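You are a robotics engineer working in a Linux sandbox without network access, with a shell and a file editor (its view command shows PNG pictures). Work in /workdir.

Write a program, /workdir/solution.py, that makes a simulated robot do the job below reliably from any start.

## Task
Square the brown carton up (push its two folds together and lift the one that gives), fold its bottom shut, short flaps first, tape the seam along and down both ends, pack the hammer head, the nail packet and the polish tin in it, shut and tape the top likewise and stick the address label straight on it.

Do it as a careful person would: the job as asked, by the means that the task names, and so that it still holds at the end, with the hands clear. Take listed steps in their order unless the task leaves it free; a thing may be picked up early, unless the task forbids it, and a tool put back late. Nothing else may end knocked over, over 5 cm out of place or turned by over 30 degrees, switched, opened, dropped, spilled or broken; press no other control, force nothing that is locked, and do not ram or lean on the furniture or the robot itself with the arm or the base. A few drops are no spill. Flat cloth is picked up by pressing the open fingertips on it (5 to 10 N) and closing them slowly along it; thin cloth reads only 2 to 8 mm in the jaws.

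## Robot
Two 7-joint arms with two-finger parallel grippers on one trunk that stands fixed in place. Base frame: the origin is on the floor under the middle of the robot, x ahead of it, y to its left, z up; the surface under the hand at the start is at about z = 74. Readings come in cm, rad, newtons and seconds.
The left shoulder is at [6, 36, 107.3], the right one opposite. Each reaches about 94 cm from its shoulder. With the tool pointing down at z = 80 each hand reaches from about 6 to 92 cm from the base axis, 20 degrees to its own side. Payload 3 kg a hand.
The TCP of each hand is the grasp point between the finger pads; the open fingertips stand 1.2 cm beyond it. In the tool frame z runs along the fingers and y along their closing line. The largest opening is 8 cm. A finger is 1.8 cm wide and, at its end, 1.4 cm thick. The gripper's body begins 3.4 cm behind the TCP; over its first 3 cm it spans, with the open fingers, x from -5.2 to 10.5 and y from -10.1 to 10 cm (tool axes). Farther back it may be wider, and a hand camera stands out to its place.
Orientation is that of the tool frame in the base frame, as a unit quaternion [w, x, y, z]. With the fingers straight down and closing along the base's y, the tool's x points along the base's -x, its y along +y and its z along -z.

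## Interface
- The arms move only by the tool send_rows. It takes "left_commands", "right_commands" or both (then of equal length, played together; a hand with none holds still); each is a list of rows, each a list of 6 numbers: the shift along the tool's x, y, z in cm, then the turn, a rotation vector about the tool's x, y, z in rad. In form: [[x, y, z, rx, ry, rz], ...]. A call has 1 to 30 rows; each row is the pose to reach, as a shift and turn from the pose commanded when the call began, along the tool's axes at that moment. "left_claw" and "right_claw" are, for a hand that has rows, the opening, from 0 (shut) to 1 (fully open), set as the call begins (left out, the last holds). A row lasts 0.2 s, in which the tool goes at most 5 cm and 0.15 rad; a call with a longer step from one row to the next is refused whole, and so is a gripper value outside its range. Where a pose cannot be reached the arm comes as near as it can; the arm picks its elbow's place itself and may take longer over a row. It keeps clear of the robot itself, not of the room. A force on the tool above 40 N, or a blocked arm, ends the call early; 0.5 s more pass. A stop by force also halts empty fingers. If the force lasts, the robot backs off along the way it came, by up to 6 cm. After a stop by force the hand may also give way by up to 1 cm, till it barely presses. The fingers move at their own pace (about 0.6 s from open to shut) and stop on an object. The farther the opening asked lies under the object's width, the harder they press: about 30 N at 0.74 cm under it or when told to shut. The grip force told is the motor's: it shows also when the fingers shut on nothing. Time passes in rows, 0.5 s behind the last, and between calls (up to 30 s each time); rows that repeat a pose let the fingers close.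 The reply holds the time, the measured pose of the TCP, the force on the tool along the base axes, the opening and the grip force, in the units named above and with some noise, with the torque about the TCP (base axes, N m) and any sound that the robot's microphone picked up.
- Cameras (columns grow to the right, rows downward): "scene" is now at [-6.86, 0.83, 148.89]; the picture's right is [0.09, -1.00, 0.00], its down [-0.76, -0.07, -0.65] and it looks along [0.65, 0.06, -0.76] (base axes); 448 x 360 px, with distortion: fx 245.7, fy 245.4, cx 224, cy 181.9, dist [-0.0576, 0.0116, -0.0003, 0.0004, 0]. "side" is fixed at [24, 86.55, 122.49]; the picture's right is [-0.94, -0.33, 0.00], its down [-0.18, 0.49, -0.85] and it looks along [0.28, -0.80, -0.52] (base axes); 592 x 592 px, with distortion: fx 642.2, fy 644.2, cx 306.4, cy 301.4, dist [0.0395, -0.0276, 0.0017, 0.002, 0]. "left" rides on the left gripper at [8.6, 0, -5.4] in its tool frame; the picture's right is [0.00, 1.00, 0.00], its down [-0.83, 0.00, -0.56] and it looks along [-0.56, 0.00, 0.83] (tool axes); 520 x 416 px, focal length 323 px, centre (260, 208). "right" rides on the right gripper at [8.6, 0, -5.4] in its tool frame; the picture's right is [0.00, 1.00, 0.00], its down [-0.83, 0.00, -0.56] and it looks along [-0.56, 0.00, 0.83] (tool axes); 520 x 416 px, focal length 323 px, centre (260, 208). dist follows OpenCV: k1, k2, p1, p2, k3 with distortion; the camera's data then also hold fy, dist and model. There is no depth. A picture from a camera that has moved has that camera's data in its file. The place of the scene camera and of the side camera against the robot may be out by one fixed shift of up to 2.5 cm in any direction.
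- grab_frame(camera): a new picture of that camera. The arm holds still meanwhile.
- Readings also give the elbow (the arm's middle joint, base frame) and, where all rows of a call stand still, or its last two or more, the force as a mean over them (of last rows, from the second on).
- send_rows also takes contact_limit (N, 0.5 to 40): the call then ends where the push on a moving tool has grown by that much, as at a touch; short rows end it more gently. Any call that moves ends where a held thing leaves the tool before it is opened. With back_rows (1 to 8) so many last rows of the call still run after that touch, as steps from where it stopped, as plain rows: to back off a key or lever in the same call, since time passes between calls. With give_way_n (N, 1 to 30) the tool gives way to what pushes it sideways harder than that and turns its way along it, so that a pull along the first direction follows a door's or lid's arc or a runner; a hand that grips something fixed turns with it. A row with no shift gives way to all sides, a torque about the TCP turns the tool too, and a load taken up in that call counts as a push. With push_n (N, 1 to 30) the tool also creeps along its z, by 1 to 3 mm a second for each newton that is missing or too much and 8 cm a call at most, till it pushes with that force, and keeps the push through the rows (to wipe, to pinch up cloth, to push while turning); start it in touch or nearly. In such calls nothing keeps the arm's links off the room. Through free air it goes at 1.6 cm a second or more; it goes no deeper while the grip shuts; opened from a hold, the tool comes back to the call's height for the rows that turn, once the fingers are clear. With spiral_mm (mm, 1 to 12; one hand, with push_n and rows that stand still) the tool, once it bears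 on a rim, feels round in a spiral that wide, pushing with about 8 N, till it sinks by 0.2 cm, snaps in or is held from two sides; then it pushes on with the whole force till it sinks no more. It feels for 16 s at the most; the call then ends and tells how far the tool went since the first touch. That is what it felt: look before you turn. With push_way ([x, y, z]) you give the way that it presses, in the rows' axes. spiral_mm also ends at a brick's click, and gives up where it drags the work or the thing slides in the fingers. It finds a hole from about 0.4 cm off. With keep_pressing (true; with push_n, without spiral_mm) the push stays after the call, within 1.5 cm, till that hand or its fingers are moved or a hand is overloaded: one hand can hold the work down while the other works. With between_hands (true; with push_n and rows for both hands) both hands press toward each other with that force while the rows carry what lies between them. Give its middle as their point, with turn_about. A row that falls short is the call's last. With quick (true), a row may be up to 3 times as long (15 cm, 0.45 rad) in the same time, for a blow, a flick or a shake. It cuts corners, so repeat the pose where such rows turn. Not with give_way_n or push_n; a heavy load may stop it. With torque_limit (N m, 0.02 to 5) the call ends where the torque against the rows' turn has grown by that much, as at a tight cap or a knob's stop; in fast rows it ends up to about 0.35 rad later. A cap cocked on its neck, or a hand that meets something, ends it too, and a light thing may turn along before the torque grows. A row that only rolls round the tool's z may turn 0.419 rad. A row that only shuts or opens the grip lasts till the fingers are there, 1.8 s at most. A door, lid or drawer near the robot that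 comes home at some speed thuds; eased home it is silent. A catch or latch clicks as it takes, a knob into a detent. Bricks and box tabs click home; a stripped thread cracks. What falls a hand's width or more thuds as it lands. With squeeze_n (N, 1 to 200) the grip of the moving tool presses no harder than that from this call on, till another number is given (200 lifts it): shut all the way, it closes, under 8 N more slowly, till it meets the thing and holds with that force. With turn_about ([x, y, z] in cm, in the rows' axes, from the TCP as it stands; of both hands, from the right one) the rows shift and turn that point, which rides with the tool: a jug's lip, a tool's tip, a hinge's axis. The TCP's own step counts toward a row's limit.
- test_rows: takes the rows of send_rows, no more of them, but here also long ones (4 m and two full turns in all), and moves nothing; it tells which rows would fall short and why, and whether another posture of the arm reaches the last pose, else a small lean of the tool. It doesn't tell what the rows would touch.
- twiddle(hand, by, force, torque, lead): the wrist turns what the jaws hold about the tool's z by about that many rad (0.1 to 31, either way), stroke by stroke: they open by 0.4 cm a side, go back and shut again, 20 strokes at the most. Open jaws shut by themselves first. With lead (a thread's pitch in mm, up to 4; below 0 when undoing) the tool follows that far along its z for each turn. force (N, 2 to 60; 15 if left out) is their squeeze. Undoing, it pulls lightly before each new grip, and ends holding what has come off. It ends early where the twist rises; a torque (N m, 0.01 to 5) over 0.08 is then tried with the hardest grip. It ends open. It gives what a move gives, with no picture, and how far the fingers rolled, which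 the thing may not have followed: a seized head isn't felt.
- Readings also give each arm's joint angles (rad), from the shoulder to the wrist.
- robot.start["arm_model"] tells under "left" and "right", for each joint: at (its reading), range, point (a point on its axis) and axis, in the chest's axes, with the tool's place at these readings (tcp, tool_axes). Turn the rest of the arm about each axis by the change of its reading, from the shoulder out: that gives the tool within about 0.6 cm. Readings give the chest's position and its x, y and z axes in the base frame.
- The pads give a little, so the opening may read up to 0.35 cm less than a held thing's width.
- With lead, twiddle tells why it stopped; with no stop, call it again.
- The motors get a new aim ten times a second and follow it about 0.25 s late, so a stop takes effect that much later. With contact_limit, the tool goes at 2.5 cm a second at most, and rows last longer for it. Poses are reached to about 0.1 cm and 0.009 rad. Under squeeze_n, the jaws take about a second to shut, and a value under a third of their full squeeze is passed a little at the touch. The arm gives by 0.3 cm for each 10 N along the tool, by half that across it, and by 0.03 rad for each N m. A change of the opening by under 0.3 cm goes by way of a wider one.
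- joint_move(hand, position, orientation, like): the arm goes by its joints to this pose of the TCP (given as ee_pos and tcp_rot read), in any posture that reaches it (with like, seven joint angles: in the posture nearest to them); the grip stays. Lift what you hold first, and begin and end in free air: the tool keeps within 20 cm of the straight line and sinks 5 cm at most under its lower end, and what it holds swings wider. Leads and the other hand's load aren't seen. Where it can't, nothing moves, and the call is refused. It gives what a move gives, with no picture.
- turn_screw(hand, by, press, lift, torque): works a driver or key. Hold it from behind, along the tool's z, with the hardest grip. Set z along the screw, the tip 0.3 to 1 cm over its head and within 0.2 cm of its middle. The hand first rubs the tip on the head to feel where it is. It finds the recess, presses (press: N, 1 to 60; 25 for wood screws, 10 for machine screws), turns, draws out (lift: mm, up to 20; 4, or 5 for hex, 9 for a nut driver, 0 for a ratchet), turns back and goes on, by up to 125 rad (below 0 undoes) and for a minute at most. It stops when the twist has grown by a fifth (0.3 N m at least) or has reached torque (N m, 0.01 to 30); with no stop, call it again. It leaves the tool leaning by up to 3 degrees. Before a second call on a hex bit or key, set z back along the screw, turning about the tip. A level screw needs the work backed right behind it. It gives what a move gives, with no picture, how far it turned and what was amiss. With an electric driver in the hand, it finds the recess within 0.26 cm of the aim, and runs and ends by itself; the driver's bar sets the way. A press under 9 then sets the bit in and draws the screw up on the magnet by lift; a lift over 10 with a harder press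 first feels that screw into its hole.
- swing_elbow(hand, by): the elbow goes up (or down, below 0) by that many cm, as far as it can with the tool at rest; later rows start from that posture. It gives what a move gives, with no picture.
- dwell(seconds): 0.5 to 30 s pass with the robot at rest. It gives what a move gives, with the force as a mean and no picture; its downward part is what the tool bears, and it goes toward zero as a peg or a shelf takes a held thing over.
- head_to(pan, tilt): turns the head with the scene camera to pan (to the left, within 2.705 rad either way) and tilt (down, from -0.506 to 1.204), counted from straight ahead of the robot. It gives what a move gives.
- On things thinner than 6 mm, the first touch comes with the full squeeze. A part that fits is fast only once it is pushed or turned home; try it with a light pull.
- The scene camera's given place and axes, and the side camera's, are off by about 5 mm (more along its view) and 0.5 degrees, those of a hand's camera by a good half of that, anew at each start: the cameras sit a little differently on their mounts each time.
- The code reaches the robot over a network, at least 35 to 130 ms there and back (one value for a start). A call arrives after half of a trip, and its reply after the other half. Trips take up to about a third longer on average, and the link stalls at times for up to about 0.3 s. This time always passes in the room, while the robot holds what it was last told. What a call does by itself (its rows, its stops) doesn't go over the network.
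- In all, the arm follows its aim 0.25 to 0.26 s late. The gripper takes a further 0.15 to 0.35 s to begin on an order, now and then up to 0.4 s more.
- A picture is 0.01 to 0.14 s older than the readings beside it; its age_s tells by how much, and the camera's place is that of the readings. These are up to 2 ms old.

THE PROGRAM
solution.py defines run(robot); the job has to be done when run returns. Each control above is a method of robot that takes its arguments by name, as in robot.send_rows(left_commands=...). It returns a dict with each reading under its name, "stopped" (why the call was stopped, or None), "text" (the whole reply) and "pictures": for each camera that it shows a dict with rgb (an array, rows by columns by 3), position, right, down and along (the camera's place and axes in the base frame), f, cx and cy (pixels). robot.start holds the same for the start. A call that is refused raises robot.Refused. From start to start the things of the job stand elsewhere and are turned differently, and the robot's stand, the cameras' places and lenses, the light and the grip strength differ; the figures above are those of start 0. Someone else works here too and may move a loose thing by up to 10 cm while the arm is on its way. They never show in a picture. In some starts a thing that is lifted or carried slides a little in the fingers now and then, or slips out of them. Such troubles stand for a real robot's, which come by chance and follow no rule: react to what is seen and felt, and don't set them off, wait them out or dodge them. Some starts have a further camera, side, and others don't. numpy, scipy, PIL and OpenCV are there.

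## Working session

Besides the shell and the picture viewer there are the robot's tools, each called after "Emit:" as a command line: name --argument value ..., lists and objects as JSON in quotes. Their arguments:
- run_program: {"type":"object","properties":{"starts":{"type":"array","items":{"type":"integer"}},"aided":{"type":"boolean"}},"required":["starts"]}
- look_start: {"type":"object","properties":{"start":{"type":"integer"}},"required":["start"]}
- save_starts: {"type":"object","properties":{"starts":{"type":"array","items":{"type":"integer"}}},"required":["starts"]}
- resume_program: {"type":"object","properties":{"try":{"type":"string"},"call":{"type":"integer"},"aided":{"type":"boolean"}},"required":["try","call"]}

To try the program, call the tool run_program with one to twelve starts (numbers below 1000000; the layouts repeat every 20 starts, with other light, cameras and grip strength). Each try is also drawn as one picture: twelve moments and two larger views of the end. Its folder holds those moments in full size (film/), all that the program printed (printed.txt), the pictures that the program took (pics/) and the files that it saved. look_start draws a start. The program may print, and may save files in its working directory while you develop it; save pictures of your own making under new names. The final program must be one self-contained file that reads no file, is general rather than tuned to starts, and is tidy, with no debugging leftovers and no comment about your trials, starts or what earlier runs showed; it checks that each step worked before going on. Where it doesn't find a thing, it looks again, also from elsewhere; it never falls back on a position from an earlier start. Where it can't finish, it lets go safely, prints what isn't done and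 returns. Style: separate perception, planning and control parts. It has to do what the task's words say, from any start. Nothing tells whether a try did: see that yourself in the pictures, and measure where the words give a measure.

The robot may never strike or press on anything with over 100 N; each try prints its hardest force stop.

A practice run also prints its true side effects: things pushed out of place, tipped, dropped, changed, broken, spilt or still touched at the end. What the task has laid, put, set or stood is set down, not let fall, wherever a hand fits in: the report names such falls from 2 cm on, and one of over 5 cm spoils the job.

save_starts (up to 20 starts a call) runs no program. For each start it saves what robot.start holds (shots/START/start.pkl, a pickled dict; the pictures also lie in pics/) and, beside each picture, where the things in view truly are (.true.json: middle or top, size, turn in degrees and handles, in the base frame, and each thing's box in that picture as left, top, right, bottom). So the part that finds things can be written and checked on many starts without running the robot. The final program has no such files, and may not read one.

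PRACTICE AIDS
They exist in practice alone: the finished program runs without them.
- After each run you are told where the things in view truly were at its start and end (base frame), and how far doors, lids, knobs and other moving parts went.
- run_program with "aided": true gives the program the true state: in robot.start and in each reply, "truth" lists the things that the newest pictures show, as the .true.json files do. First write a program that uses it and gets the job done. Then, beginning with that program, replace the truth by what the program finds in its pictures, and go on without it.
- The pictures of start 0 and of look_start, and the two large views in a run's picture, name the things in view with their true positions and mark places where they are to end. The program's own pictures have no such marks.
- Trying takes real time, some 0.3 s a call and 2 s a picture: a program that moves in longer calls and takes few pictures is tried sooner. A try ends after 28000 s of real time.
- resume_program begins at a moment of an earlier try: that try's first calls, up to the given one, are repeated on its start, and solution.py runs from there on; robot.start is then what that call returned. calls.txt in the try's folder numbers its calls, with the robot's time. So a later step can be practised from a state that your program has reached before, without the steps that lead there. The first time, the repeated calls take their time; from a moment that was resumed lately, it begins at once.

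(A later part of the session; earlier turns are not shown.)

```bash
cd /workdir; cat src/d_planning.py
```

```text
# ======================================================================================================
# Planning: poses in the carton's frame, unless a function says otherwise
# ======================================================================================================

LYING_PLACE, STANDING_PLACE = vec(0, -3, 0), vec(4, -3, 0)      # from where the carton lay flat
HEADROOM, CARRY_HEIGHT = 9.0, 15.0
SURVEY = ((48, 22, 46, 0, 10), (44, 30, 42, 55, 36), (66, 28, 45, 105, 25))     # x, y from the middle, z, heading, tilt
SECOND_SURVEY = ((44, 46, 44, 10, 14), (62, 42, 46, 20, 22), (40, 21, 50, 25, 22))
PACKING = {HAMMER: (3.5, 2.7, 0), PACKET: (3.3, -2.0, 0), TIN: (-4.0, -0.5, 180)}   # x, y and yaw of the hand


def viewpoint(eye, heading, tilt):
    """Pose that puts the hand's camera at eye, looking toward a heading at a tilt from the vertical."""
    axes = rot(EZ, heading) @ rot(EY, CAMERA_TILT - tilt) @ upright()
    return np.asarray(eye, float) - axes @ CAMERA_AT, axes


def survey_poses(x, aside, z, heading, tilt):
    return {hand: viewpoint((x, side * aside, z), -side * heading, tilt) for hand, side in SIDE.items()}


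def lookout_frame(site):
    return Frame(np.maximum(site.origin, (47, -np.inf, 0)))


def lookout_poses():
    """Two views from opposite corners that show all four walls."""
    return {hand: viewpoint(eye, bearing(-eye), 42) for hand, eye in (('left', vec(-9, 24, 37)), ('right', vec(13, -24, 37)))}


def end_viewpoint(stance, end):
    """The right hand's view of the far (1) or the near (-1) end."""
    eye = vec(21 * end, -17, stance.top + 19)
    return viewpoint(eye, bearing(END * end * EX - eye), 22 if end > 0 else 36)


def easiest_yaw(hand, pose):
    """The yaw at which the wrist is in the middle of its range, for a pose's place and tilt (base frame)."""
    return bearing(pose[0] - SHOULDER[hand]) - SIDE[hand] * np.interp(np.linalg.norm(tilt_and_yaw(pose[1])[0]), (20, 55), (43, -10))


def wrist_turn(hand, pose):
    return wrap(tilt_and_yaw(pose[1])[1] - easiest_yaw(hand, pose))


def travel_way(hand, start, goal, height):
    """Poses (base frame) up to a height, across with the wrist turning within its range, and down to the goal."""
    ends = [vec(*pose[0][:2], max(pose[0][2], height)) for pose in (start, goal)]
    tilts = [tilt_and_yaw(pose[1])[0] for pose in (start, goal)]
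    yaws = [easiest_yaw(hand, pose) + wrist_turn(hand, pose) for pose in (start, goal)]

    def blend(pair, share):
        return pair[0] + (pair[1] - pair[0]) * share

    return [(blend(ends, t), rot(blend(tilts, t), 1.0) @ upright(blend(yaws, t))) for t in (0, 1 / 3, 2 / 3, 1)] + [goal]


# ---- squaring up

OPENING = np.array([
    # wall angle, tilt of the lower wall, its shift, left lean, right lean, how far the fold lies up the right fingers, squeeze
    (7, 0, 0, 8, -4, 0.5, 0.72), (14, 0, 0, 8, -2, 0.6, 0.6), (24, 0, 0, 8, 0, 0.7, 0.28), (30, 0, 0, 8, 0, 0.75, 0.22), (32, 0, -7, 8, 0, 0.75, 0.2),
    (50, 0, -10, 25, 0, 0.75, 0.15), (65, 0, -10, 45, 0, 0.9, 0.1), (80, 0, -10, 48, 0, 2, 0.1),
    (100, 18, -10, 60, 0, 2, 0.1), (134, 38.4, -10, 73, 13, 2, 0.1)])
FOLD_GIVE = 0.042       # cm that each hand and fold give for a newton
EASING = np.array([OPENING[-1], (101, 16, -10, 65, 5, 2, 0), (85, 10, -10, 60, 0, 2, 0)])


def fold_grip(gap, lift=0.0):
    """Fingertips at the flat carton's two folds, a gap from each."""
    return {'left': tip_at((0, FLAT_HALF + gap, 0.42 + lift), lean(-EY, 8, True), TIP_HALF),
            'right': tip_at((0, -FLAT_HALF - gap, 0.35 + lift), lean(EY, -4, False), -TIP_HALF)}


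def opening_poses(angle, tilt, shift, left_lean, right_lean, lag, squeeze):
    rise = angle - tilt
    along, normal = vec(0, -cos(rise), sin(rise)), vec(0, sin(rise), cos(rise))
    lower_fold = vec(0, FLAT_HALF - LENGTH + shift, 0.38)
    left_fold, right_fold = lower_fold + LENGTH * vec(0, cos(tilt), sin(tilt)), lower_fold + WIDTH * along
    raised = 2 * TIP_HALF * sin(min(left_lean, 48)) - np.interp(angle, (7, 24), (0.22, 0.05))
    on_wall = max((raised - CARD * cos(rise)) / sin(rise), 0) * along + CARD * normal
    return {'left': tip_at(left_fold + vec(0, on_wall[1] - squeeze, raised), lean(-EY, left_lean, True), TIP_HALF),
            'right': tip_at(right_fold + vec(0, squeeze - CARD * sin(rise), 0), lean(EY, right_lean, False), -TIP_HALF, TIP_REACH - lag)}


def reopening_keys(angle, middle):
    """The keys for a carton that lies part open, with its middle at some y."""
    first = vec(*[np.interp(angle, OPENING[:, 0], column) for column in OPENING.T])
    first[2] = middle - WIDTH / 2 * (1 - cos(angle))
    return np.vstack([first, OPENING[OPENING[:, 0] > angle + 3]])


def opening_way(keys):
    moments = []
    for first, second in zip(keys, keys[1:]):
        count = int(max(np.abs(second - first)[[0, 2, 3]] / (2, 1, 4))) + 1
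        moments += [opening_poses(*key) for key in np.linspace(first, second, count + 1)[1:]]
    return together(*moments)


# ---- turning the carton over between the hands

def standing_grip(share, gap):
    """Fingertips on the short walls, from the carton's middle, at a share of the quarter turn that stands it up."""
    turn = rot(EY, 90 * share)
    return {hand: tip_at(turn @ vec(-1.8, side * (END + gap), 2.2), turn @ rot(EY, -43) @ lean(-side * EY, 58, True), TIP_HALF)
            for hand, side in SIDE.items()}


def overturning_grip(share, gap):
    """Fingertips on the long walls, from the carton's middle, at a share of the half turn; they roll on the walls to stay off the table."""
    turn, tilt = rot(EY, 180 * share), np.interp(share, (0, 0.2, 0.8, 1), (36, 72, 108, 128))
    edge = TIP_HALF * np.sign(tilt - 90)
    return {hand: tip_at(turn @ vec(0, side * (FLANK + gap), -1.3 - edge), turn @ lean(-side * EY, tilt, False), edge)
            for hand, side in SIDE.items()}


def held_at(frame, grip):
    return {hand: frame.pose(pose) for hand, pose in grip.items()}


def flap_pinch(height):
    """The left hand astride the long flap on its side."""
    return vec(0, WIDTH / 2 + CARD / 2, BOTTOM_UP.long_hinge + height), upright()


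# ---- folding flaps; reach is the contact's distance from the hinge

def on_flap(hinge, outward, angle, reach, axes, corners, face=1):
    """Pose in which the foremost of some fingertip corners (tool frame) touches a flap's outer (1) or inner (-1) face."""
    along, normal = flap_axes(outward, angle)
    corners = np.asarray(corners, float) @ axes.T
    depth = (CARD if face > 0 else 0) - face * (face * corners @ normal).min()
    return hinge + along * (reach - corners.mean(axis=0) @ along) + normal * depth, axes


TIP_EDGES = ((TIP_HALF, 0, TIP_REACH), (-TIP_HALF, 0, TIP_REACH))


def short_flap_poses(stance, angle, reach):
    """Each open hand folds a short flap with its inner finger: the bottom's with the seam across, the top's with it ahead."""
    poses = {}
    for hand, side in SIDE.items():
        outward, camera, tilt = (side * EX, side * EY, 5) if stance is UPRIGHT else (-side * EX, -EY, 15)
        axes = tool_axes(-outward * sin(tilt) - EZ * cos(tilt), camera)
        inner_tip = [(0, -np.sign(axes[:, 1] @ outward) * y, TIP_REACH) for y in (FULL_OPENING / 2, FULL_OPENING / 2 + FINGER)]
        poses[hand] = on_flap(outward * LENGTH / 2 + EZ * stance.short_hinge, outward, angle, reach, axes, inner_tip)
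    return poses


def long_hinge(stance, side, x=0.0):
    return vec(x, side * WIDTH / 2, stance.long_hinge)


def long_flap_poses(stance, angle, reach):
    """Both hands fold the long flaps near the far end, which leaves room for the left hand to straddle the seam."""
    return {hand: on_flap(long_hinge(stance, side, x), side * EY, angle, reach, lean(-side * EY, tilt, False), TIP_EDGES)
            for hand, side, x, tilt in (('left', 1, 2, 30), ('right', -1, 7.5, 45))}


def splaying_poses(angle, reach):
    tilt = np.interp(angle, (-120, -30), (10, 25))
    return {hand: on_flap(long_hinge(UPRIGHT, side), side * EY, angle, reach, lean(-side * EY, tilt, False), TIP_EDGES, -1)
            for hand, side in SIDE.items()}


def raising_poses(angle, reach):
    """The fingers wedge themselves under the spread flaps' edges and lean over as these rise."""
    tilt, upper_side = np.interp(angle, (-85, -40), (32, 55)), [(TIP_HALF, 0, TIP_REACH), (TIP_HALF, 0, TIP_REACH - 2)]
    return {hand: on_flap(long_hinge(UPRIGHT, side), side * EY, angle, reach, lean(-side * EY, tilt, True), upper_side)
            for hand, side in SIDE.items()}


def holding_pose(height):
    """The open left hand reaches over its spread flap, with a finger on each short top flap."""
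    return tip_at((0, 3.6, UPRIGHT.short_hinge + height), lean(-EY, 18, False), TIP_HALF)


STRADDLE_OPENING = 6.4


def straddling_pose(stance, angle, reach):
    """The left hand folds its flap with the outer finger, so that the other finger comes down across the seam."""
    return on_flap(long_hinge(stance, 1, -7), EY, angle, reach, lean(EX, 6, False), [(TIP_HALF, STRADDLE_OPENING / 2, TIP_REACH)])


def steadying_way(stance):
    """The left hand goes from astride the seam to a place on the lid beside the tape's way."""
    beside = tip_at((0, 5.6, stance.top), lean(-EY, 58, True), -TIP_HALF)
    astride = straddling_pose(stance, 90, 3.8)
    return [shifted(astride, by) for by in ((0, 0, 2), (0, 6, 2))] + [shifted(beside, by) for by in ((-6, 2, 2.5), (0, 0, 1.5), (0, 0, 0.4))]


# ---- taping

GUN_GRASP = (GUN_GRIP, upright())
ROLLER_IN_HAND = upright().T @ (ROLLER - GUN_GRIP)
FAR_TILT, TOP_TILT, EDGE_TILT, NEAR_TILT = 3.0, -5.0, -48.0, -68.0
TAPE_PRESSURE, MOST_GIVE = 5.3, 1.8


def handing_poses(turn=0.0):
    """The gun hanging from the right hand, and the left hand on its handle's end, turned about the handle."""
    position, axes = roller_pose(0, 4, 0)
    return {'right': (position, axes), 'left': (position + 10.2 * EZ, upright(turn - 90))}


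def roller_give(tilt):
    """How far (cm per N) the roller gives to an end wall: the wrist twists under the gun's lever."""
    return 0.03 + 0.12 * cos(tilt + 10) ** 2


def roller_pose(x, z, tilt, y=0.0):
    """Pose for the gun's roller at (x, y, z); at tilt 0 the gun hangs straight down, and above 0 its handle leans toward +x."""
    axes = rot(EY, tilt) @ tool_axes(EY, EZ)
    return vec(x, y, z) - axes @ ROLLER_IN_HAND, axes


def leg_end(stance):
    """Height at which the tape begins and ends; the two seams' legs do not meet."""
    return stance.top - 4.4


def taping_keys(stance):
    """The outline of the roller's way as (x, z, tilt, y): in from the right, down the far end, over the top, down the near end, out."""
    x, top, low = END + ROLLER_RADIUS, stance.top, leg_end(stance)
    return [(x + 1.2, top + 4, FAR_TILT, -12), (x + 1.2, top + 2, FAR_TILT), (x + 1.2, low, FAR_TILT), (x, top + 1, TOP_TILT), (5, top + 1, TOP_TILT),
            (-END, top + 1, EDGE_TILT), (-x - 0.8, top, NEAR_TILT), (-x, low, NEAR_TILT), (-x - 1, low, -35),
            (-x - 2.5, low, -35), (-x - 2.5, top + 3, -30), (4, top + 4, -20, -4)]


def cutting_pose(wall, z, tilt):
    """The gun tipped up on the near wall, with whichever of roller and blade is foremost on it."""
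    return roller_pose(wall - max(ROLLER_RADIUS, 2.55 * cos(tilt) + 1.05 * sin(tilt)), z, tilt)


# ---- labelling

LABEL_PLACE = vec(0, 3.7, UPRIGHT.top)
LABEL_PITCH, LABEL_ASIDE = 42.0, 1.2


def label_axes(pitch):
    """The left hand holding the label's end from behind and from the left, the label pointing along +x and down by a pitch."""
    return rot(EY, pitch) @ tool_axes(EX * cos(50) - EY * sin(50), -EY * cos(50) - EX * sin(50))


def label_scoop():
    """In the feeder's frame: the open fingers around the label's end, and the shut ones with that end bent up."""
    along, normal = rot(EY, LABEL_PITCH) @ EX, rot(EY, LABEL_PITCH) @ EZ
    held = vec(LABEL_ON_FEEDER - 1.5, LABEL_ASIDE, FEEDER_TOP) - 2.86 * along
    return (held - 1.2 * normal + 0.65 * along, label_axes(LABEL_PITCH)), (held, label_axes(LABEL_PITCH))


def label_laying_pose(behind, above):
    """The left hand, behind and above the place of the label's far end."""
    return LABEL_PLACE + vec(4.5 - behind, LABEL_ASIDE, above), label_axes(45)


def label_pinning_pose(height):
    return tip_at(LABEL_PLACE + vec(3.1, -1.2, height), lean(EY, 25, False), TIP_HALF)


# ---- keeping clear

AMPLE_ROOM = 2.5
DRAG_OPENING = 0.6


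def cloud(parts, spacing=1.4):
    """Points that fill boxes whose sides run along the axes."""
    return np.vstack([box(*[np.linspace(low, high, 2 + int((high - low) / spacing)) for low, high in zip(part.min(axis=0), part.max(axis=0))])
                      for part in parts])


def hand_points(pose, opening):
    return pose[0] + cloud(hand_boxes(opening)) @ pose[1].T


def thinned(points):
    return np.unique(np.round(points / 0.7), axis=0) * 0.7


class Obstacles:
    """Tells how far points keep from some parts."""

    def __init__(self, parts):
        self.faces = [np.unique(ConvexHull(part).equations.round(4), axis=0) for part in parts]

    def distances(self, points):
        nearest = np.full(points.shape[:-1], np.inf)
        for faces in self.faces:
            nearest = np.minimum(nearest, (points @ faces[:, :3].T + faces[:, 3]).max(axis=-1))
        return nearest

    def clearance(self, points):
        return self.distances(points).min()


def ease(arm, frames, way, obstacles):
    """For each frame, how easy a way given in it is for an arm's joints and its wrist: 1 is ample, below 0 it is impossible."""
    room, wrists = arm.rehearse(frames, way)
    gap = np.minimum(obstacles.distances(wrists), wrists[..., 2] - TABLE_HEIGHT).min(axis=0) - Arm.WRIST_RADIUS
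    return np.minimum(room / 0.25, gap / AMPLE_ROOM)


def inside_table(table, point):
    return cv2.pointPolygonTest(table, tuple(map(float, point[:2])), True)


class Work:
    """A part of the job, in its own frame: the hands' ways, the space that they and their loads pass, and where the carton stands."""

    def __init__(self, moves, loads, footprint):
        self.ways = [(hand, [lookout_poses()[hand], (vec(0, 18 * SIDE[hand], 28), upright()), shifted(way[0], 10 * EZ), *way])
                     for move in moves for hand, way in move.items()]
        points = np.vstack([hand_points(pose, 5) for move in moves for way in move.values() for pose in filled_in(way, 3.0, 0.2)] + loads)
        self.space = thinned(points[(points[:, 2] < 9.5) | (points[:, 0] > 10 + 0.5 * points[:, 2])])
        self.low_space = self.space[self.space[:, 2] < 4.5]
        self.footprint = footprint

    def room(self, frame, obstacles, table):
        support = min(inside_table(table, corner) for corner in frame.to_base(self.footprint))
        return min(obstacles.clearance(frame.to_base(self.space)), support + 1)

    def best_frame(self, arms, obstacles, table, yaws, cost):
        """Where the work has most room both on the table and in the joints; cost(frame) tells good places apart."""
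        frames = [Frame(vec(x, y, TABLE_HEIGHT), yaw) for x in range(36, 66, 3) for y in range(-6, 22, 3) for yaw in yaws]
        for refined in (False, True):
            room = np.minimum([self.room(frame, obstacles, table) / AMPLE_ROOM for frame in frames], 1)
            frames, room = zip(*[pair for pair in zip(frames, room) if pair[1] > room.max() - 1])
            reach = np.minimum(np.min([ease(arms[hand], frames, way, obstacles) for hand, way in self.ways], axis=0), 1.5)
            best = frames[np.argmax(np.minimum(room, reach) + 0.2 * (room + reach) - [cost(frame) for frame in frames])]
            if not refined:
                frames = [Frame(best.origin + (x, y, 0), best.yaw + turn) for x, y, turn in box(range(-2, 3), range(-2, 3), (-2.5, 0, 2.5))]
        return best


def squaring_work():
    """From the flat carton to its short bottom flaps."""
    lying, standing = Frame(LYING_PLACE + FLANK * EZ), Frame(STANDING_PLACE + BOTTOM_UP.middle * EZ)
    moves = [together(fold_grip(1.1), *[opening_poses(*key) for key in OPENING]),
             together(held_at(lying, standing_grip(0, 2)), held_at(standing, standing_grip(1, 1.5))),
             together(*[held_at(Frame(STANDING_PLACE, -90), short_flap_poses(BOTTOM_UP, *key)) for key in ((-15, 5.5), (90, 3.3), (165, 3.2))])]
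    tube = box((-TUBE_HALF, TUBE_HALF + STANDING_PLACE[0]), (-END - 3, END - 3), (0, 10))
    return Work(moves, [cloud(FLAT.parts), cloud([tube, tube * (0.8, 1, 0.5) + (0, -5, 2)])], box((-7, 11.5), (-17, 17), (0,)))


def seam_work():
    """From the long bottom flaps to the label."""
    moves, loads = [], []
    gun = (cloud(GUN.bulk) - GUN_GRIP) @ upright()
    for stance in (BOTTOM_UP, UPRIGHT):
        folding = together(*[long_flap_poses(stance, *key) for key in ((-45, 6), (93, 4))])
        taping = [roller_pose(*key) for key in taping_keys(stance)]
        folding['left'] += [long_flap_poses(stance, -10, 8)['left'], straddling_pose(stance, -10, 8), *steadying_way(stance)]
        moves += [folding, {'right': taping}]
        loads += [position + gun @ axes.T for position, axes in taping]
    moves += [together(*[held_at(Frame(height * EZ), overturning_grip(*key)) for height, *key in (
                  (BOTTOM_UP.middle, 0, 1.5), (17.5, 0, 0), (17.5, 0.2, 0), (17, 0.5, 0), (16, 0.8, 0), (15, 1, 0), (UPRIGHT.middle, 1, 1))]),
              together(*[splaying_poses(*key) for key in ((10, 6), (-50, 4.2), (-110, 4.2), (-155, 4.2))]),
              together(*[raising_poses(*key) for key in ((-97, 7.8), (-97, 6.4), (-50, 6), (10, 5.5))]),
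              together(*[short_flap_poses(UPRIGHT, *key) for key in ((-15, 5.5), (30, 4.5), (90, 3.3), (140, 3.2))]),
              {'left': [label_laying_pose(5.9, 8), label_laying_pose(7.8, 3.5)]}]
    loads += [cloud([box((-END, END), (-FLANK - 3, FLANK + 3), (0, 3)), box((-END, END), (-FLANK - FLAP, FLANK + FLAP), (5, 9))])]
    return Work(moves, loads, box((-END, END), (-FLANK, FLANK), (0,)))


def plan_slide(start, goal, fixed, loose, table):
    """Frames that take the flat carton to a goal: straight, or by way of a place with room to turn it."""
    outline = cloud([box((-TUBE_HALF, TUBE_HALF), (y,), (1,)) for y in (-FLAT_HALF, FLAT_HALF)]
                    + [box((x,), (-FLAT_HALF, FLAT_HALF), (1,)) for x in (-TUBE_HALF, TUBE_HALF)])
    hindrances = ((10, Obstacles(fixed)), (1, Obstacles(loose)))

    def frames(stops):
        return [first.toward(second, share) for first, second in zip(stops, stops[1:])
                for share in np.linspace(0, 1, 2 + int(first.gap(second) + abs(second.yaw - first.yaw) / 3))[1:]]

    def cost(way):
        return sum(0.05 + max(0, 6 - inside_table(table, frame.origin)) ** 2
                   + sum(weight * max(0, 2 - obstacles.clearance(frame.to_base(outline))) ** 2 for weight, obstacles in hindrances) for frame in way)

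    turning_places = [goal.origin + (x, y, 0) for x in range(-6, 9, 2) for y in range(-8, 9, 2)]
    way = min([frames([start, goal])] + [frames([start, Frame(place, start.yaw), Frame(place, goal.yaw), goal]) for place in turning_places], key=cost)
    return way, np.vstack([frame.to_base(cloud(FLAT.parts, 2.0)) for frame in way])


def sliding_poses(turn, height):
    """Both hands on the flat carton, placed so that they keep side by side while it turns."""
    line = BASE.moved(turn=turn / 2)
    return {hand: line.pose(tip_at((0, side * 9, height), upright(-side * 90))) for hand, side in SIDE.items()}


def grasp_opening(item):
    return min(item.size[1] + 2.4, FULL_OPENING)


def plan_grasps(item, places, obstacles, arms):
    """For each place of an item, the hand and its pose (base frame) for lifting it there, or None where no hand gets at it."""
    turns, pose = range(0, 360, 30 if item is TIN else 180), (vec(0, 0, item.size[2] - 0.4), upright())
    frames, points = [place.moved(turn=turn) for place in places for turn in turns], hand_points(pose, grasp_opening(item))
    room = np.array([obstacles.clearance(frame.to_base(points)) for frame in frames])
    options = [[] for _ in places]
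    for hand, arm in arms.items():
        reach = ease(arm, frames, [shifted(pose, 16 * EZ), pose], obstacles)
        for k in np.flatnonzero((room > 0.5) & (reach > 0.35)):
            merit = min(room[k], 1.5) + 0.5 * min(reach[k], 2) + 0.01 * SIDE[hand] * frames[k].origin[1]
            options[k // len(turns)].append((merit, hand, frames[k].pose(pose)))
    return [max(found, key=lambda option: option[0])[1:] if found else None for found in options]


def dragging_holds(top, obstacles, arms):
    """Hands and poses (base frame) with the fingertips on a point, the upright and easy ones first."""
    frames, holds = [Frame(top, yaw) for yaw in range(0, 360, 30)], []
    for hand, degrees in itertools.product(SIDE, (0, 16, 30)):
        pose = tip_at((0, 0, 0), lean(EX, degrees, True), -TIP_HALF * (degrees > 0))
        reach = ease(arms[hand], frames, [shifted(pose, 14 * EZ), pose], obstacles)
        holds += [(degrees / 30 - min(easy, 2), hand, frame.pose(pose)) for frame, easy in zip(frames, reach) if easy > 0.35]
    return [hold[1:] for hold in sorted(holds, key=lambda hold: hold[0])]


def plan_drag(item, place, obstacles, table, arms, good):
    """The hand, its pose (base frame) and the shortest shift that drags an item to a place that good(places) accepts, or None."""
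    def room(points, shift):
        return min(obstacles.clearance(points + step) for step in np.linspace(0, 1, 2 + int(np.linalg.norm(shift) / 2))[:, None] * shift)

    body, top = place.to_base(cloud(item.parts)), place.to_base((0, 0, item.size[2]))
    needed, holds = min(obstacles.clearance(body), 1.0) - 0.05, dragging_holds(top, obstacles, arms)
    shifts = [distance * vec(cos(heading), sin(heading), 0) for distance in range(3, 27, 2) for heading in range(0, 360, 15)]
    shifts = [shift for shift in shifts if inside_table(table, top + shift) > 5 and room(body, shift) > needed]
    for shift in itertools.compress(shifts, shifts and good([Frame(place.origin + shift, place.yaw) for shift in shifts])):
        for hand, pose in holds:
            if room(hand_points(pose, DRAG_OPENING), shift) > 0.7 and ease(arms[hand], [BASE], [pose, shifted(pose, shift)], obstacles)[0] > 0.35:
                return hand, pose, shift
    return None
```

```bash
cd /workdir; cat src/c_perception.py; cat dev/e40.py; tail -30 runs/056_start0/log.txt
```

```text
# ======================================================================================================
# Perception
# ======================================================================================================

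@dataclass(frozen=True)
class View:
    """A hand camera's picture with the camera's place; the columns of axes are its right, down and along."""
    hand: str
    rgb: np.ndarray
    position: np.ndarray
    axes: np.ndarray
    focal: float
    centre: np.ndarray
    tint: np.ndarray = None     # log of red/green, green/blue and brightness, each against the table's
    valid: np.ndarray = None    # pixels that the fingers do not hide

    @staticmethod
    def of(hand, picture):
        axes = np.column_stack([picture[name] for name in ('right', 'down', 'along')])
        return View(hand, picture['rgb'], vec(*picture['position']), Rotation.from_matrix(axes).as_matrix(),
                    picture['f'], vec(picture['cx'], picture['cy']) - 0.5)

    def remounted(self, mount):
        """The view with its camera shifted (cm) and turned (degrees) in its own axes."""
        return replace(self, position=self.position + self.axes @ mount[:3], axes=self.axes @ rot(mount[3:], 1.0))

    def project(self, points):
        local = (points - self.position) @ self.axes
        return self.centre + self.focal * local[..., :2] / np.maximum(local[..., 2:], 1.0)

    def rays(self, pixels):
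        return unit(np.column_stack([(pixels - self.centre) / self.focal, np.ones(len(pixels))]) @ self.axes.T)

    def sample(self, image, points):
        """Values of an image where points (rows by columns by 3) are seen; zero outside the picture."""
        pixels = self.project(points).astype(np.float32)
        return cv2.remap(image.astype(np.float32), pixels[..., 0], pixels[..., 1], cv2.INTER_LINEAR)


def finger_free(shape):
    """Mask of the pixels that the open fingers leave free."""
    rows, columns = np.indices(shape[:2]) / vec(*shape[:2])[:, None, None]
    return ((rows < 0.66) | (np.abs(columns - 0.5) < 0.19)).astype(np.float32)


def calibrate_mounts(views, table):
    """Shift and turn of each hand's camera on its mount, such that features seen twice line up."""
    sift = cv2.SIFT_create(nfeatures=1500, contrastThreshold=0.012)
    features = [sift.detectAndCompute(cv2.cvtColor(view.rgb, cv2.COLOR_RGB2GRAY), finger_free(view.rgb.shape).astype(np.uint8))
                for view in views]
    pairs = []
    for (i, (points_i, marks_i)), (j, (points_j, marks_j)) in itertools.combinations(enumerate(features), 2):
        if min(len(points_i), len(points_j)) < 2:
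            continue
        matches = [m for m, second in cv2.BFMatcher().knnMatch(marks_i, marks_j, k=2) if m.distance < 0.8 * second.distance]
        if matches:
            pairs.append((i, j, np.array([points_i[m.queryIdx].pt for m in matches]) - 0.25,
                          np.array([points_j[m.trainIdx].pt for m in matches]) - 0.25))

    def misses(mounts):
        """For each match, by how much its two rays miss each other and at what height."""
        moved = [view.remounted(mounts[:6] if view.hand == 'left' else mounts[6:]) for view in views]
        gaps, heights = [], []
        for i, j, pixels_i, pixels_j in pairs:
            first, second, offset = moved[i].rays(pixels_i), moved[j].rays(pixels_j), moved[j].position - moved[i].position
            normal = np.cross(first, second)
            size = np.linalg.norm(normal, axis=1) + 1e-9
            gaps.append(normal @ offset / size)
            heights.append(moved[i].position[2] + first[:, 2] * np.sum(np.cross(offset, second) * normal, axis=1) / size ** 2)
        return np.concatenate(gaps), np.concatenate(heights) - table

    mounts = np.zeros(12)
    if pairs:
        gaps, heights = misses(mounts)
        good = (np.abs(gaps) < 1.5) & (heights > -2.5) & (heights < 30)
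        for scale in (0.3, 0.1, 0.05):
            mounts = optimize.least_squares(lambda m: np.r_[misses(m)[0][good], 0.15 * m], mounts, loss='cauchy', f_scale=scale).x
    return {'left': mounts[:6], 'right': mounts[6:]}


def log_colours(rgb):
    red, green, blue = np.log(cv2.GaussianBlur(rgb.astype(np.float32), (0, 0), 1.0) + 6).transpose(2, 0, 1)
    return np.dstack([red - green, green - blue, (red + green + blue) / 3])


def table_colour(views, table):
    """Log colour of the bare table: of the brown that one camera's views show there, the part that is less yellow than card."""
    ahead = np.dstack([*np.meshgrid(np.arange(45.0, 65), np.arange(-50.0, 60)), np.full((110, 20), table)])
    colours = np.vstack([view.sample(log_colours(view.rgb), ahead)[view.sample(finger_free(view.rgb.shape), ahead) > 0.99]
                         for view in views])
    brown = colours[np.abs(colours[:, 0] - np.median(colours[:, 0])) < 0.07]
    return np.median(brown[np.abs(brown[:, 1] - np.percentile(brown[:, 1], 20)) < 0.04], axis=0)


class Cameras:
    """Knows how the hand cameras sit on their mounts and how the table looks to each."""

    def __init__(self, views, table):
        self.mounts = calibrate_mounts(views, table)
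        self.table_colour = {hand: table_colour([view for view in views if view.hand == hand], table) for hand in SIDE}

    def develop(self, view):
        return replace(view.remounted(self.mounts[view.hand]), valid=finger_free(view.rgb.shape),
                       tint=log_colours(view.rgb) - self.table_colour[view.hand])


def ramp(values, against, certain):
    """Evidence that goes from -1 at one value to 1 at the other."""
    return np.clip(2 * (values - against) / (certain - against) - 1, -1, 1)


def evidence(view, colour):
    """How much each pixel speaks for a colour, from -1 to 1."""
    redness, yellowness, lightness = view.tint.transpose(2, 0, 1)
    warmth = redness + yellowness
    grey = ramp(warmth, -0.06, -0.25)
    if colour == 'blue':
        values = np.minimum(grey, cv2.dilate(ramp(warmth, -0.56, -0.72), np.ones((61, 61))))
    elif colour == 'white':
        values = cv2.morphologyEx(np.minimum(grey, ramp(lightness, 0.0, 0.5)), cv2.MORPH_CLOSE, np.ones((9, 9)))
    else:
        values = {'grey': grey, 'wood': -grey, 'red': ramp(redness, 0.1, 0.3), 'card': ramp(yellowness, 0.015, 0.08)}[colour]
    return cv2.GaussianBlur(values.astype(np.float32), (0, 0), 1.2)


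def fill_parts(shape, outlines):
    """Mask of the convex hulls of some sets of pixels."""
    mask = np.zeros(shape, np.uint8)
    for pixels in outlines:
        cv2.fillConvexPoly(mask, cv2.convexHull(np.rint(16 * np.clip(pixels, -2000, 2500)).astype(np.int32)), 1, shift=4)
    return mask


def silhouette(view, parts):
    return fill_parts(view.rgb.shape[:2], [view.project(part) for part in parts])


CELL = 0.5
PLAN = np.dstack(np.meshgrid(np.arange(10, 115, CELL), np.arange(-70, 85, CELL)))


def within(frame, reach):
    """The plan's cells near a frame."""
    return np.linalg.norm(PLAN - frame.origin[:2], axis=2) < reach


def on_table(table):
    """The plan's cells inside the table's outline."""
    return fill_parts(PLAN.shape[:2], [(table[:, 0] - PLAN[0, 0]) / CELL]) > 0


def climb(score, guess, steps):
    """The parameters, from a guess on, at which a score is highest."""
    simplex = guess + np.vstack([np.zeros(len(guess)), np.diag(steps)])
    return optimize.minimize(lambda p: -score(p), guess, method='Nelder-Mead',
                             options={'initial_simplex': simplex, 'xatol': 0.02, 'fatol': np.inf, 'maxfev': 50 * len(guess)}).x


class Search:
    """Looks for a shape of one colour in some views, disregarding what other, known parts cover."""

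    def __init__(self, views, colour, known=()):
        self.views = views
        self.weights = [view.valid * (1 - cv2.dilate(silhouette(view, known), np.ones((5, 5)))) for view in views]
        self.maps = [evidence(view, colour) * weight for view, weight in zip(views, self.weights)]

    def at(self, points):
        """The evidence at points (rows by columns by 3); zero where no view shows them."""
        total = sum(view.sample(values, points) for view, values in zip(self.views, self.maps))
        return total / (0.3 + sum(view.sample(weight, points) for view, weight in zip(self.views, self.weights)))

    def plan(self, height):
        return self.at(np.dstack([PLAN, np.full(PLAN.shape[:2], height)])).astype(np.float32)

    def spots(self, parts, height, yaws, allowed):
        """For each yaw, the (x, y, yaw) among the allowed cells at which the parts' footprint stands out best at a height."""
        plan = self.plan(height)
        reach = int(np.linalg.norm(np.vstack(parts)[:, :2], axis=1).max() / CELL) + 5
        for yaw in yaws:
            inside = fill_parts((2 * reach + 1,) * 2, [(part @ rot(EZ, yaw).T)[:, :2] / CELL + reach for part in parts]).astype(np.float32)
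            around = cv2.dilate(inside, np.ones((9, 9))) - inside
            response = np.where(allowed, cv2.filter2D(plan, -1, inside / inside.sum() - around / around.sum()), -9)
            yield vec(*PLAN[np.unravel_index(response.argmax(), response.shape)], yaw)

    def score(self, parts):
        return sum(np.vdot(silhouette(view, parts), values) for view, values in zip(self.views, self.maps))

    def fit(self, model, guess, steps):
        """The parameters, from a guess on, at which a model's silhouette covers the most evidence."""
        for share in (1.0, 0.4, 0.15):
            guess = climb(lambda p: self.score(model(p)), guess, share * vec(*steps))
        return guess

    def contrast(self, parts):
        """Mean evidence inside the silhouette less that around it: near 2 for a perfect match."""
        sums = np.zeros((2, 2))
        for view, values, weight in zip(self.views, self.maps, self.weights):
            inside = silhouette(view, parts)
            for k, mask in enumerate((inside, cv2.dilate(inside, np.ones((21, 21))) - inside)):
                sums[k] += np.vdot(mask, values), np.vdot(mask, weight)
        inside, around = sums[:, 0] / (sums[:, 1] + 100)
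        return inside - around


BOX_EDGES = np.array([(k, k | bit) for k in range(8) for bit in (1, 2, 4) if not k & bit])


def edge_pieces(boxes):
    """The first and the second ends of short pieces of some boxes' edges."""
    ends, shares = np.array(boxes)[:, BOX_EDGES].reshape(-1, 1, 2, 3), np.linspace(0.04, 0.96, 11)[:, None]
    points = ends[:, :, 0] + shares * (ends[:, :, 1] - ends[:, :, 0])
    return np.stack([points[:, :-1], points[:, 1:]]).reshape(2, -1, 3)


def hidden(points, eye, boxes):
    """Which points some boxes hide from an eye."""
    covered = np.zeros(len(points), bool)
    for corners in boxes:
        inverse = np.linalg.inv(corners[[4, 2, 1]] - corners[0])
        crossings = (vec(0.01, 0.99)[:, None, None] - (eye - corners[0]) @ inverse) / ((points - eye) @ inverse + 1e-9)
        covered |= crossings.min(axis=0).max(axis=1) < np.minimum(crossings.max(axis=0).min(axis=1), 1)
    return covered


class Edges:
    """Tells how well the edges of some boxes, near a first place, lie on steps of brightness in views blurred by some pixels."""

    def __init__(self, views, boxes, known, blur):
        middles = edge_pieces(boxes).mean(axis=0)
        self.views = views
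        self.slopes = [17 * np.hypot(blur, 1) * np.dstack(np.gradient(cv2.GaussianBlur(view.tint @ (0, -1, 1), (0, 0), blur))) for view in views]
        self.seen = [(view.sample(view.valid, middles[None])[0] > 0.99) & ~hidden(middles, view.position, [*boxes, *known]) for view in views]

    def score(self, boxes):
        """The share of the visible edges' length that shows."""
        pieces, shown, total = edge_pieces(boxes), 0, 1
        for view, slopes, seen in zip(self.views, self.slopes, self.seen):
            if seen.any():
                runs, slope = np.subtract(*view.project(pieces[:, seen])), view.sample(slopes, pieces[:, seen].mean(axis=0)[None])[0]
                lengths = np.linalg.norm(runs, axis=1) + 1e-6
                shown += lengths @ np.tanh(np.abs((slope * runs) @ (1, -1)) / lengths)
                total += lengths.sum()
        return shown / total


GOOD_CONTRAST, GOOD_CARTON = 0.95, 0.65


def level_frame(parameters, level):
    return Frame(vec(*parameters[:2], level), wrap(parameters[2]))


def find_thing(thing, views, level, known, allowed):
    """The frame of a thing that stands on a level among the allowed cells, or None."""
    def model(parameters):
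        return level_frame(parameters, level).place(thing.parts)

    search = Search(views, thing.colour, known)
    height, yaws = (0, range(-30, 31, 10)) if thing is LEAFLET else (thing.size[2], range(0, thing.period, 8))
    spots = search.spots(thing.parts, level + height, yaws, allowed)
    found = search.fit(model, max(spots, key=lambda p: search.score(model(p)) * max(search.contrast(model(p)), 0.01)), (1, 1, 5))
    return level_frame(found, level) if search.contrast(model(found)) > GOOD_CONTRAST else None


def find_table(views, level):
    """Outline (x, y) of the part of the table that the views show."""
    wood = cv2.morphologyEx((Search(views, 'wood').plan(level) > 0.4).astype(np.uint8), cv2.MORPH_OPEN, np.ones((7, 7)))
    _, patches, stats, _ = cv2.connectedComponentsWithStats(wood)
    return cv2.convexHull(PLAN[patches == 1 + stats[1:, cv2.CC_STAT_AREA].argmax()].astype(np.float32))


def find_feeder(views, level, known, allowed):
    """The feeder's frame, with x along its label and away from the label's free end, or None."""
    body = find_thing(FEEDER, views, level, known, allowed)
    label = body and find_thing(LABEL, views, level + FEEDER_TOP, (), within(body, 6))
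    if not label:
        return None
    yaw = label.yaw if label.to_local(body.origin)[0] > 0 else wrap(label.yaw + 180)
    return Frame(label.origin, yaw).moved((-LABEL_ON_FEEDER, 0, -FEEDER_TOP))


def find_flat(views, level, known, allowed, last=None):
    """The flat carton's frame, or None. Its last frame, or else the slots between its upper flaps, tell its ends apart."""
    frame = find_thing(FLAT, views, level, known, allowed)
    if frame is None:
        return None

    def slot_darkness(candidate):
        strips = candidate.to_base(box(np.r_[-10.5:-5.4:0.5, 5.5:10.6:0.5], np.arange(1.5, 4.6, 0.15), (1.0,)).reshape(22, -1, 3))
        seen = [view.sample(view.tint[..., 2], strips).mean(axis=0) for view in views if view.sample(view.valid, strips).min() > 0.99]
        return np.mean([np.median(profile) - profile.min() for profile in seen]) if seen else 0.0

    frame = frame.nearest_turn(last, 180) if last else max((frame, Frame(frame.origin, wrap(frame.yaw + 180))), key=slot_darkness)
    search = Search(views, FLAT.colour, known)
    return level_frame(search.fit(lambda p: level_frame(p, level).place(FLAT.parts), vec(*frame.origin[:2], frame.yaw), (0.4, 0.4, 2)), level)


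def fit_carton(views, guess, known):
    """The opened carton near a guess, and how well it fits. Its colour tells roughly where it is, and its edges exactly."""
    search, loose = Search(views, 'card', known), () if guess.bends == SHUT else guess.bends

    def carton(parameters):
        return replace(guess, frame=level_frame(parameters, guess.frame.origin[2]), bends=tuple(parameters[3:]) or guess.bends)

    def sharpened(parameters):
        def merit(p):
            return edges.score(carton(p).bulk) - 0.0015 * np.abs(p[3:] - loose).sum()

        for blur in (5, 2.5, 1):
            edges = Edges(views, carton(parameters).bulk, known, blur)
            parameters = climb(merit, parameters, blur * np.r_[0.15, 0.15, 0.7, [3] * len(loose)])
        return merit(parameters), carton(parameters)

    place = vec(*guess.frame.origin[:2], guess.frame.yaw)
    rough = np.r_[search.fit(lambda p: carton(p).bulk, place, (3, 3, 8)), loose]
    starts = np.r_[place, loose], rough, search.fit(lambda p: carton(p).bulk, rough, (0.7, 0.7, 3) + (15,) * len(loose))
    merit, found = max(map(sharpened, starts), key=lambda fit: fit[0])
    return merit + 0.15 * search.contrast(found.bulk), found


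def find_carton(views, guesses, known):
    """The opened carton in whichever of some states fits best, or None; in doubt, the first state."""
    fits = [fit_carton(views, guess, known) for guess in guesses]
    merit, found = max(fits, key=lambda fit: fit[0] + 0.03 * (fit is fits[0]))
    return found if merit > GOOD_CARTON else None


def coloured_area(views, colour, frame, half_length, half_width):
    """The area (square cm) that shows a colour in a level rectangle around a frame."""
    xs, ys = (np.arange(-half, half + 0.1, CELL) for half in (half_length, half_width))
    return CELL ** 2 * np.sum(Search(views, colour).at(frame.to_base(box(xs, ys, (0,)).reshape(len(xs), -1, 3))) > 0.3)


def taped_share(view, middle, across):
    """The share of some points on a strip's middle line at which it is warmer in colour than the card on both sides."""
    def warmth(*offsets):
        return view.sample(view.tint @ (1, 1, 0), middle[:, None] + np.outer(offsets, across)).mean(axis=1)

    return np.mean(warmth(-1.2, -0.6, 0.6, 1.2) - warmth(-5, -4, 4, 5) > 0.12)


def measure_tape(view, carton, end):
    """In a view of the far (1) or the near (-1) end: the shares of that half of the seam and of its leg that tape covers."""
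    frame, top = carton.frame, carton.stance.top
    strips = box(end * np.arange(0, 9.6, 0.5), (0,), (top,)), box((end * END,), (0,), top - np.arange(0.5, 4.1, 0.25))
    return [taped_share(view, frame.to_base(strip), frame.axes[:, 1]) for strip in strips]
def run(robot):
    tap = Tap(robot); job = tap.job = DevJob(tap); job.tap = tap; job.hands = hands = DevHands(tap); job.hands.job = job
    job.survey()
    def flip():
        rest = job.rests[GUN]; frame = Frame(vec(rest.origin[0], rest.origin[1] + 6, TABLE_HEIGHT))
        hands.shift('right', 2 * EZ, 16 * EZ)
        hands.go('right', shifted(handing_poses()['right'], 3 * EZ), handing_poses()['right'], frame=frame)
        hands.travel(TABLE_HEIGHT + 42, frame, 4.8, hold=3, left=shifted(handing_poses()['left'], 5 * EZ))
        tap.grab_frame(camera='scene')
        check(not hands.touch('left', handing_poses()['left'], 5, frame, 0.6), 'met')
        hands.grip('left', 0)
        hands.grip('right', 6)
        hands.shift('right', -9 * EY, frame=frame)
        hands.go('left', *[handing_poses(t)['left'] for t in (90, 180)], frame=frame, hold=3)
        tap.grab_frame(camera='scene')
        check(not hands.touch('right', handing_poses()['right'], 5, frame, 0.6), 'met')
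        hands.grip('right', 0)
        hands.grip('left', 4.8)
        hands.shift('left', 8 * EZ, (0, 35, 8))
        tap.grab_frame(camera='scene')
        job.put_back()
    for k in range(2):
        hand, pose = job.approach(GUN, lambda: ('right', job.places[GUN].pose(GUN_GRASP)), 17) if k == 0 else ('right', pose)
        job.take(GUN, hand, pose, (GUN_HANDLE - 0.4, GUN_HANDLE + 0.4), 4.8)
        flip()
        hands.go('right', shifted(pose, 17 * EZ), opening=8, hold=3); job.view('right'); job.photograph(SURVEY[:1])
        hands.travel(job.height, right=shifted(pose, 17 * EZ), left=(vec(44, 50, 109), upright()))
9 - picture right
   found leaflet (76.5,11.9,-0.2) [([85.9, 12.0], -90.0, 0)]
   found label feeder (65.2,43.0,0.6) [([65.1, 43.0], -90.0, 0)]
   found tape gun (57.6,-16.7,10.5) [([57.4, -16.6], 10.0, 0)]
   found brown carton (51.2,12.0,-0.2) 
   found polish tin (45.3,-30.6,6.4) [([45.3, -30.5], -61.0, 0)]
   found nail packet (50.8,35.4,131.4) [([50.7, 35.5], -49.0, 0)]
   found hammer head (41.3,45.2,-103.4) [([41.1, 45.2], -103.0, 0)]
10 - send   R[54.2 -19.1 19.9] F[0.1 0.9 0.5] T0.01 w8.03  
11 - picture right
   found tape gun (57.6,-16.7,10.3) [([57.4, -16.6], 10.0, 0)]
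12 - send   R[54.1 -19.  7.3] F[-0.8 0.8 0.4] T0.04 w4.78  
13 - send c  R[54.2 -19.  2.9] F[0.1 -1.5 -0.2] T0.03 w4.78  
14 - send   R[54.2 -19.1  2.9] F[0. -0.5 -0.8] T0.02 w2.20  
15 - send   R[54.1 -19.2 19. ] F[0.4 -0.2 -3.7] T0.24 w2.20  
16 - send   R[61. -10.7 21.9] F[-0.4 0.5 -4.6] T0.10 w2.20  
17 - send   L[61. -10.7 37.2] F[-0.4 0.8 -0.3] T0.03 w4.81 R[61. -10.7 21.9] F[-0.7 0.2 -4. ] T0.10 w2.20  
18 - picture scene
      near: hands 2.4 fixed 21.9
19 - send c  L[60.9 -10.7 32.2] F[-0.2 -0.1 -0.2] T0.03 w4.81 R[61. -10.7 21.9] F[-1.1 -0.1 -4. ] T0.08 w2.20  
      near: hands 2.4 fixed 21.9
20 - send   L[60.9 -10.7 32.2] F[1.8 -0.8 -0.4] T0.07 w2.22 R[61. -10.7 21.9] F[-3. -0.5 -4.2] T0.10 w2.20  
      near: hands 2.4 fixed 13.8
21 - send   R[61. -10.7 21.9] F[-0.5 -0.6 -0.4] T0.03 w6.00  
22 - send   R[61. -19.8 21.9] F[-0.2 0.1 -0.4] T0.02 w6.00  
      near: hands 2.8 fixed 21.6
23 - send   L[61. -10.8 32.1] F[0.6 -0.2 0. ] T0.08 w2.17 LIM[1.2 0.7 -0.7 1.3 0.4 1.3 2.1]  
24 - picture scene
      near: hands 2.4 fixed 13.8
25 - send c  R[61. -13.5 22. ] F[0.4 0.5 0.2] T0.02 w6.00 stopped in row 13 (right hand): the force on the tool changed by as much as was asked; the commanded pose now lies on the row's line, as far along as the tool got ["stopped in row 13 (right hand): the force on the tool changed by as much as was asked; the commanded pose now lies on the row's line, as far along as "]
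```

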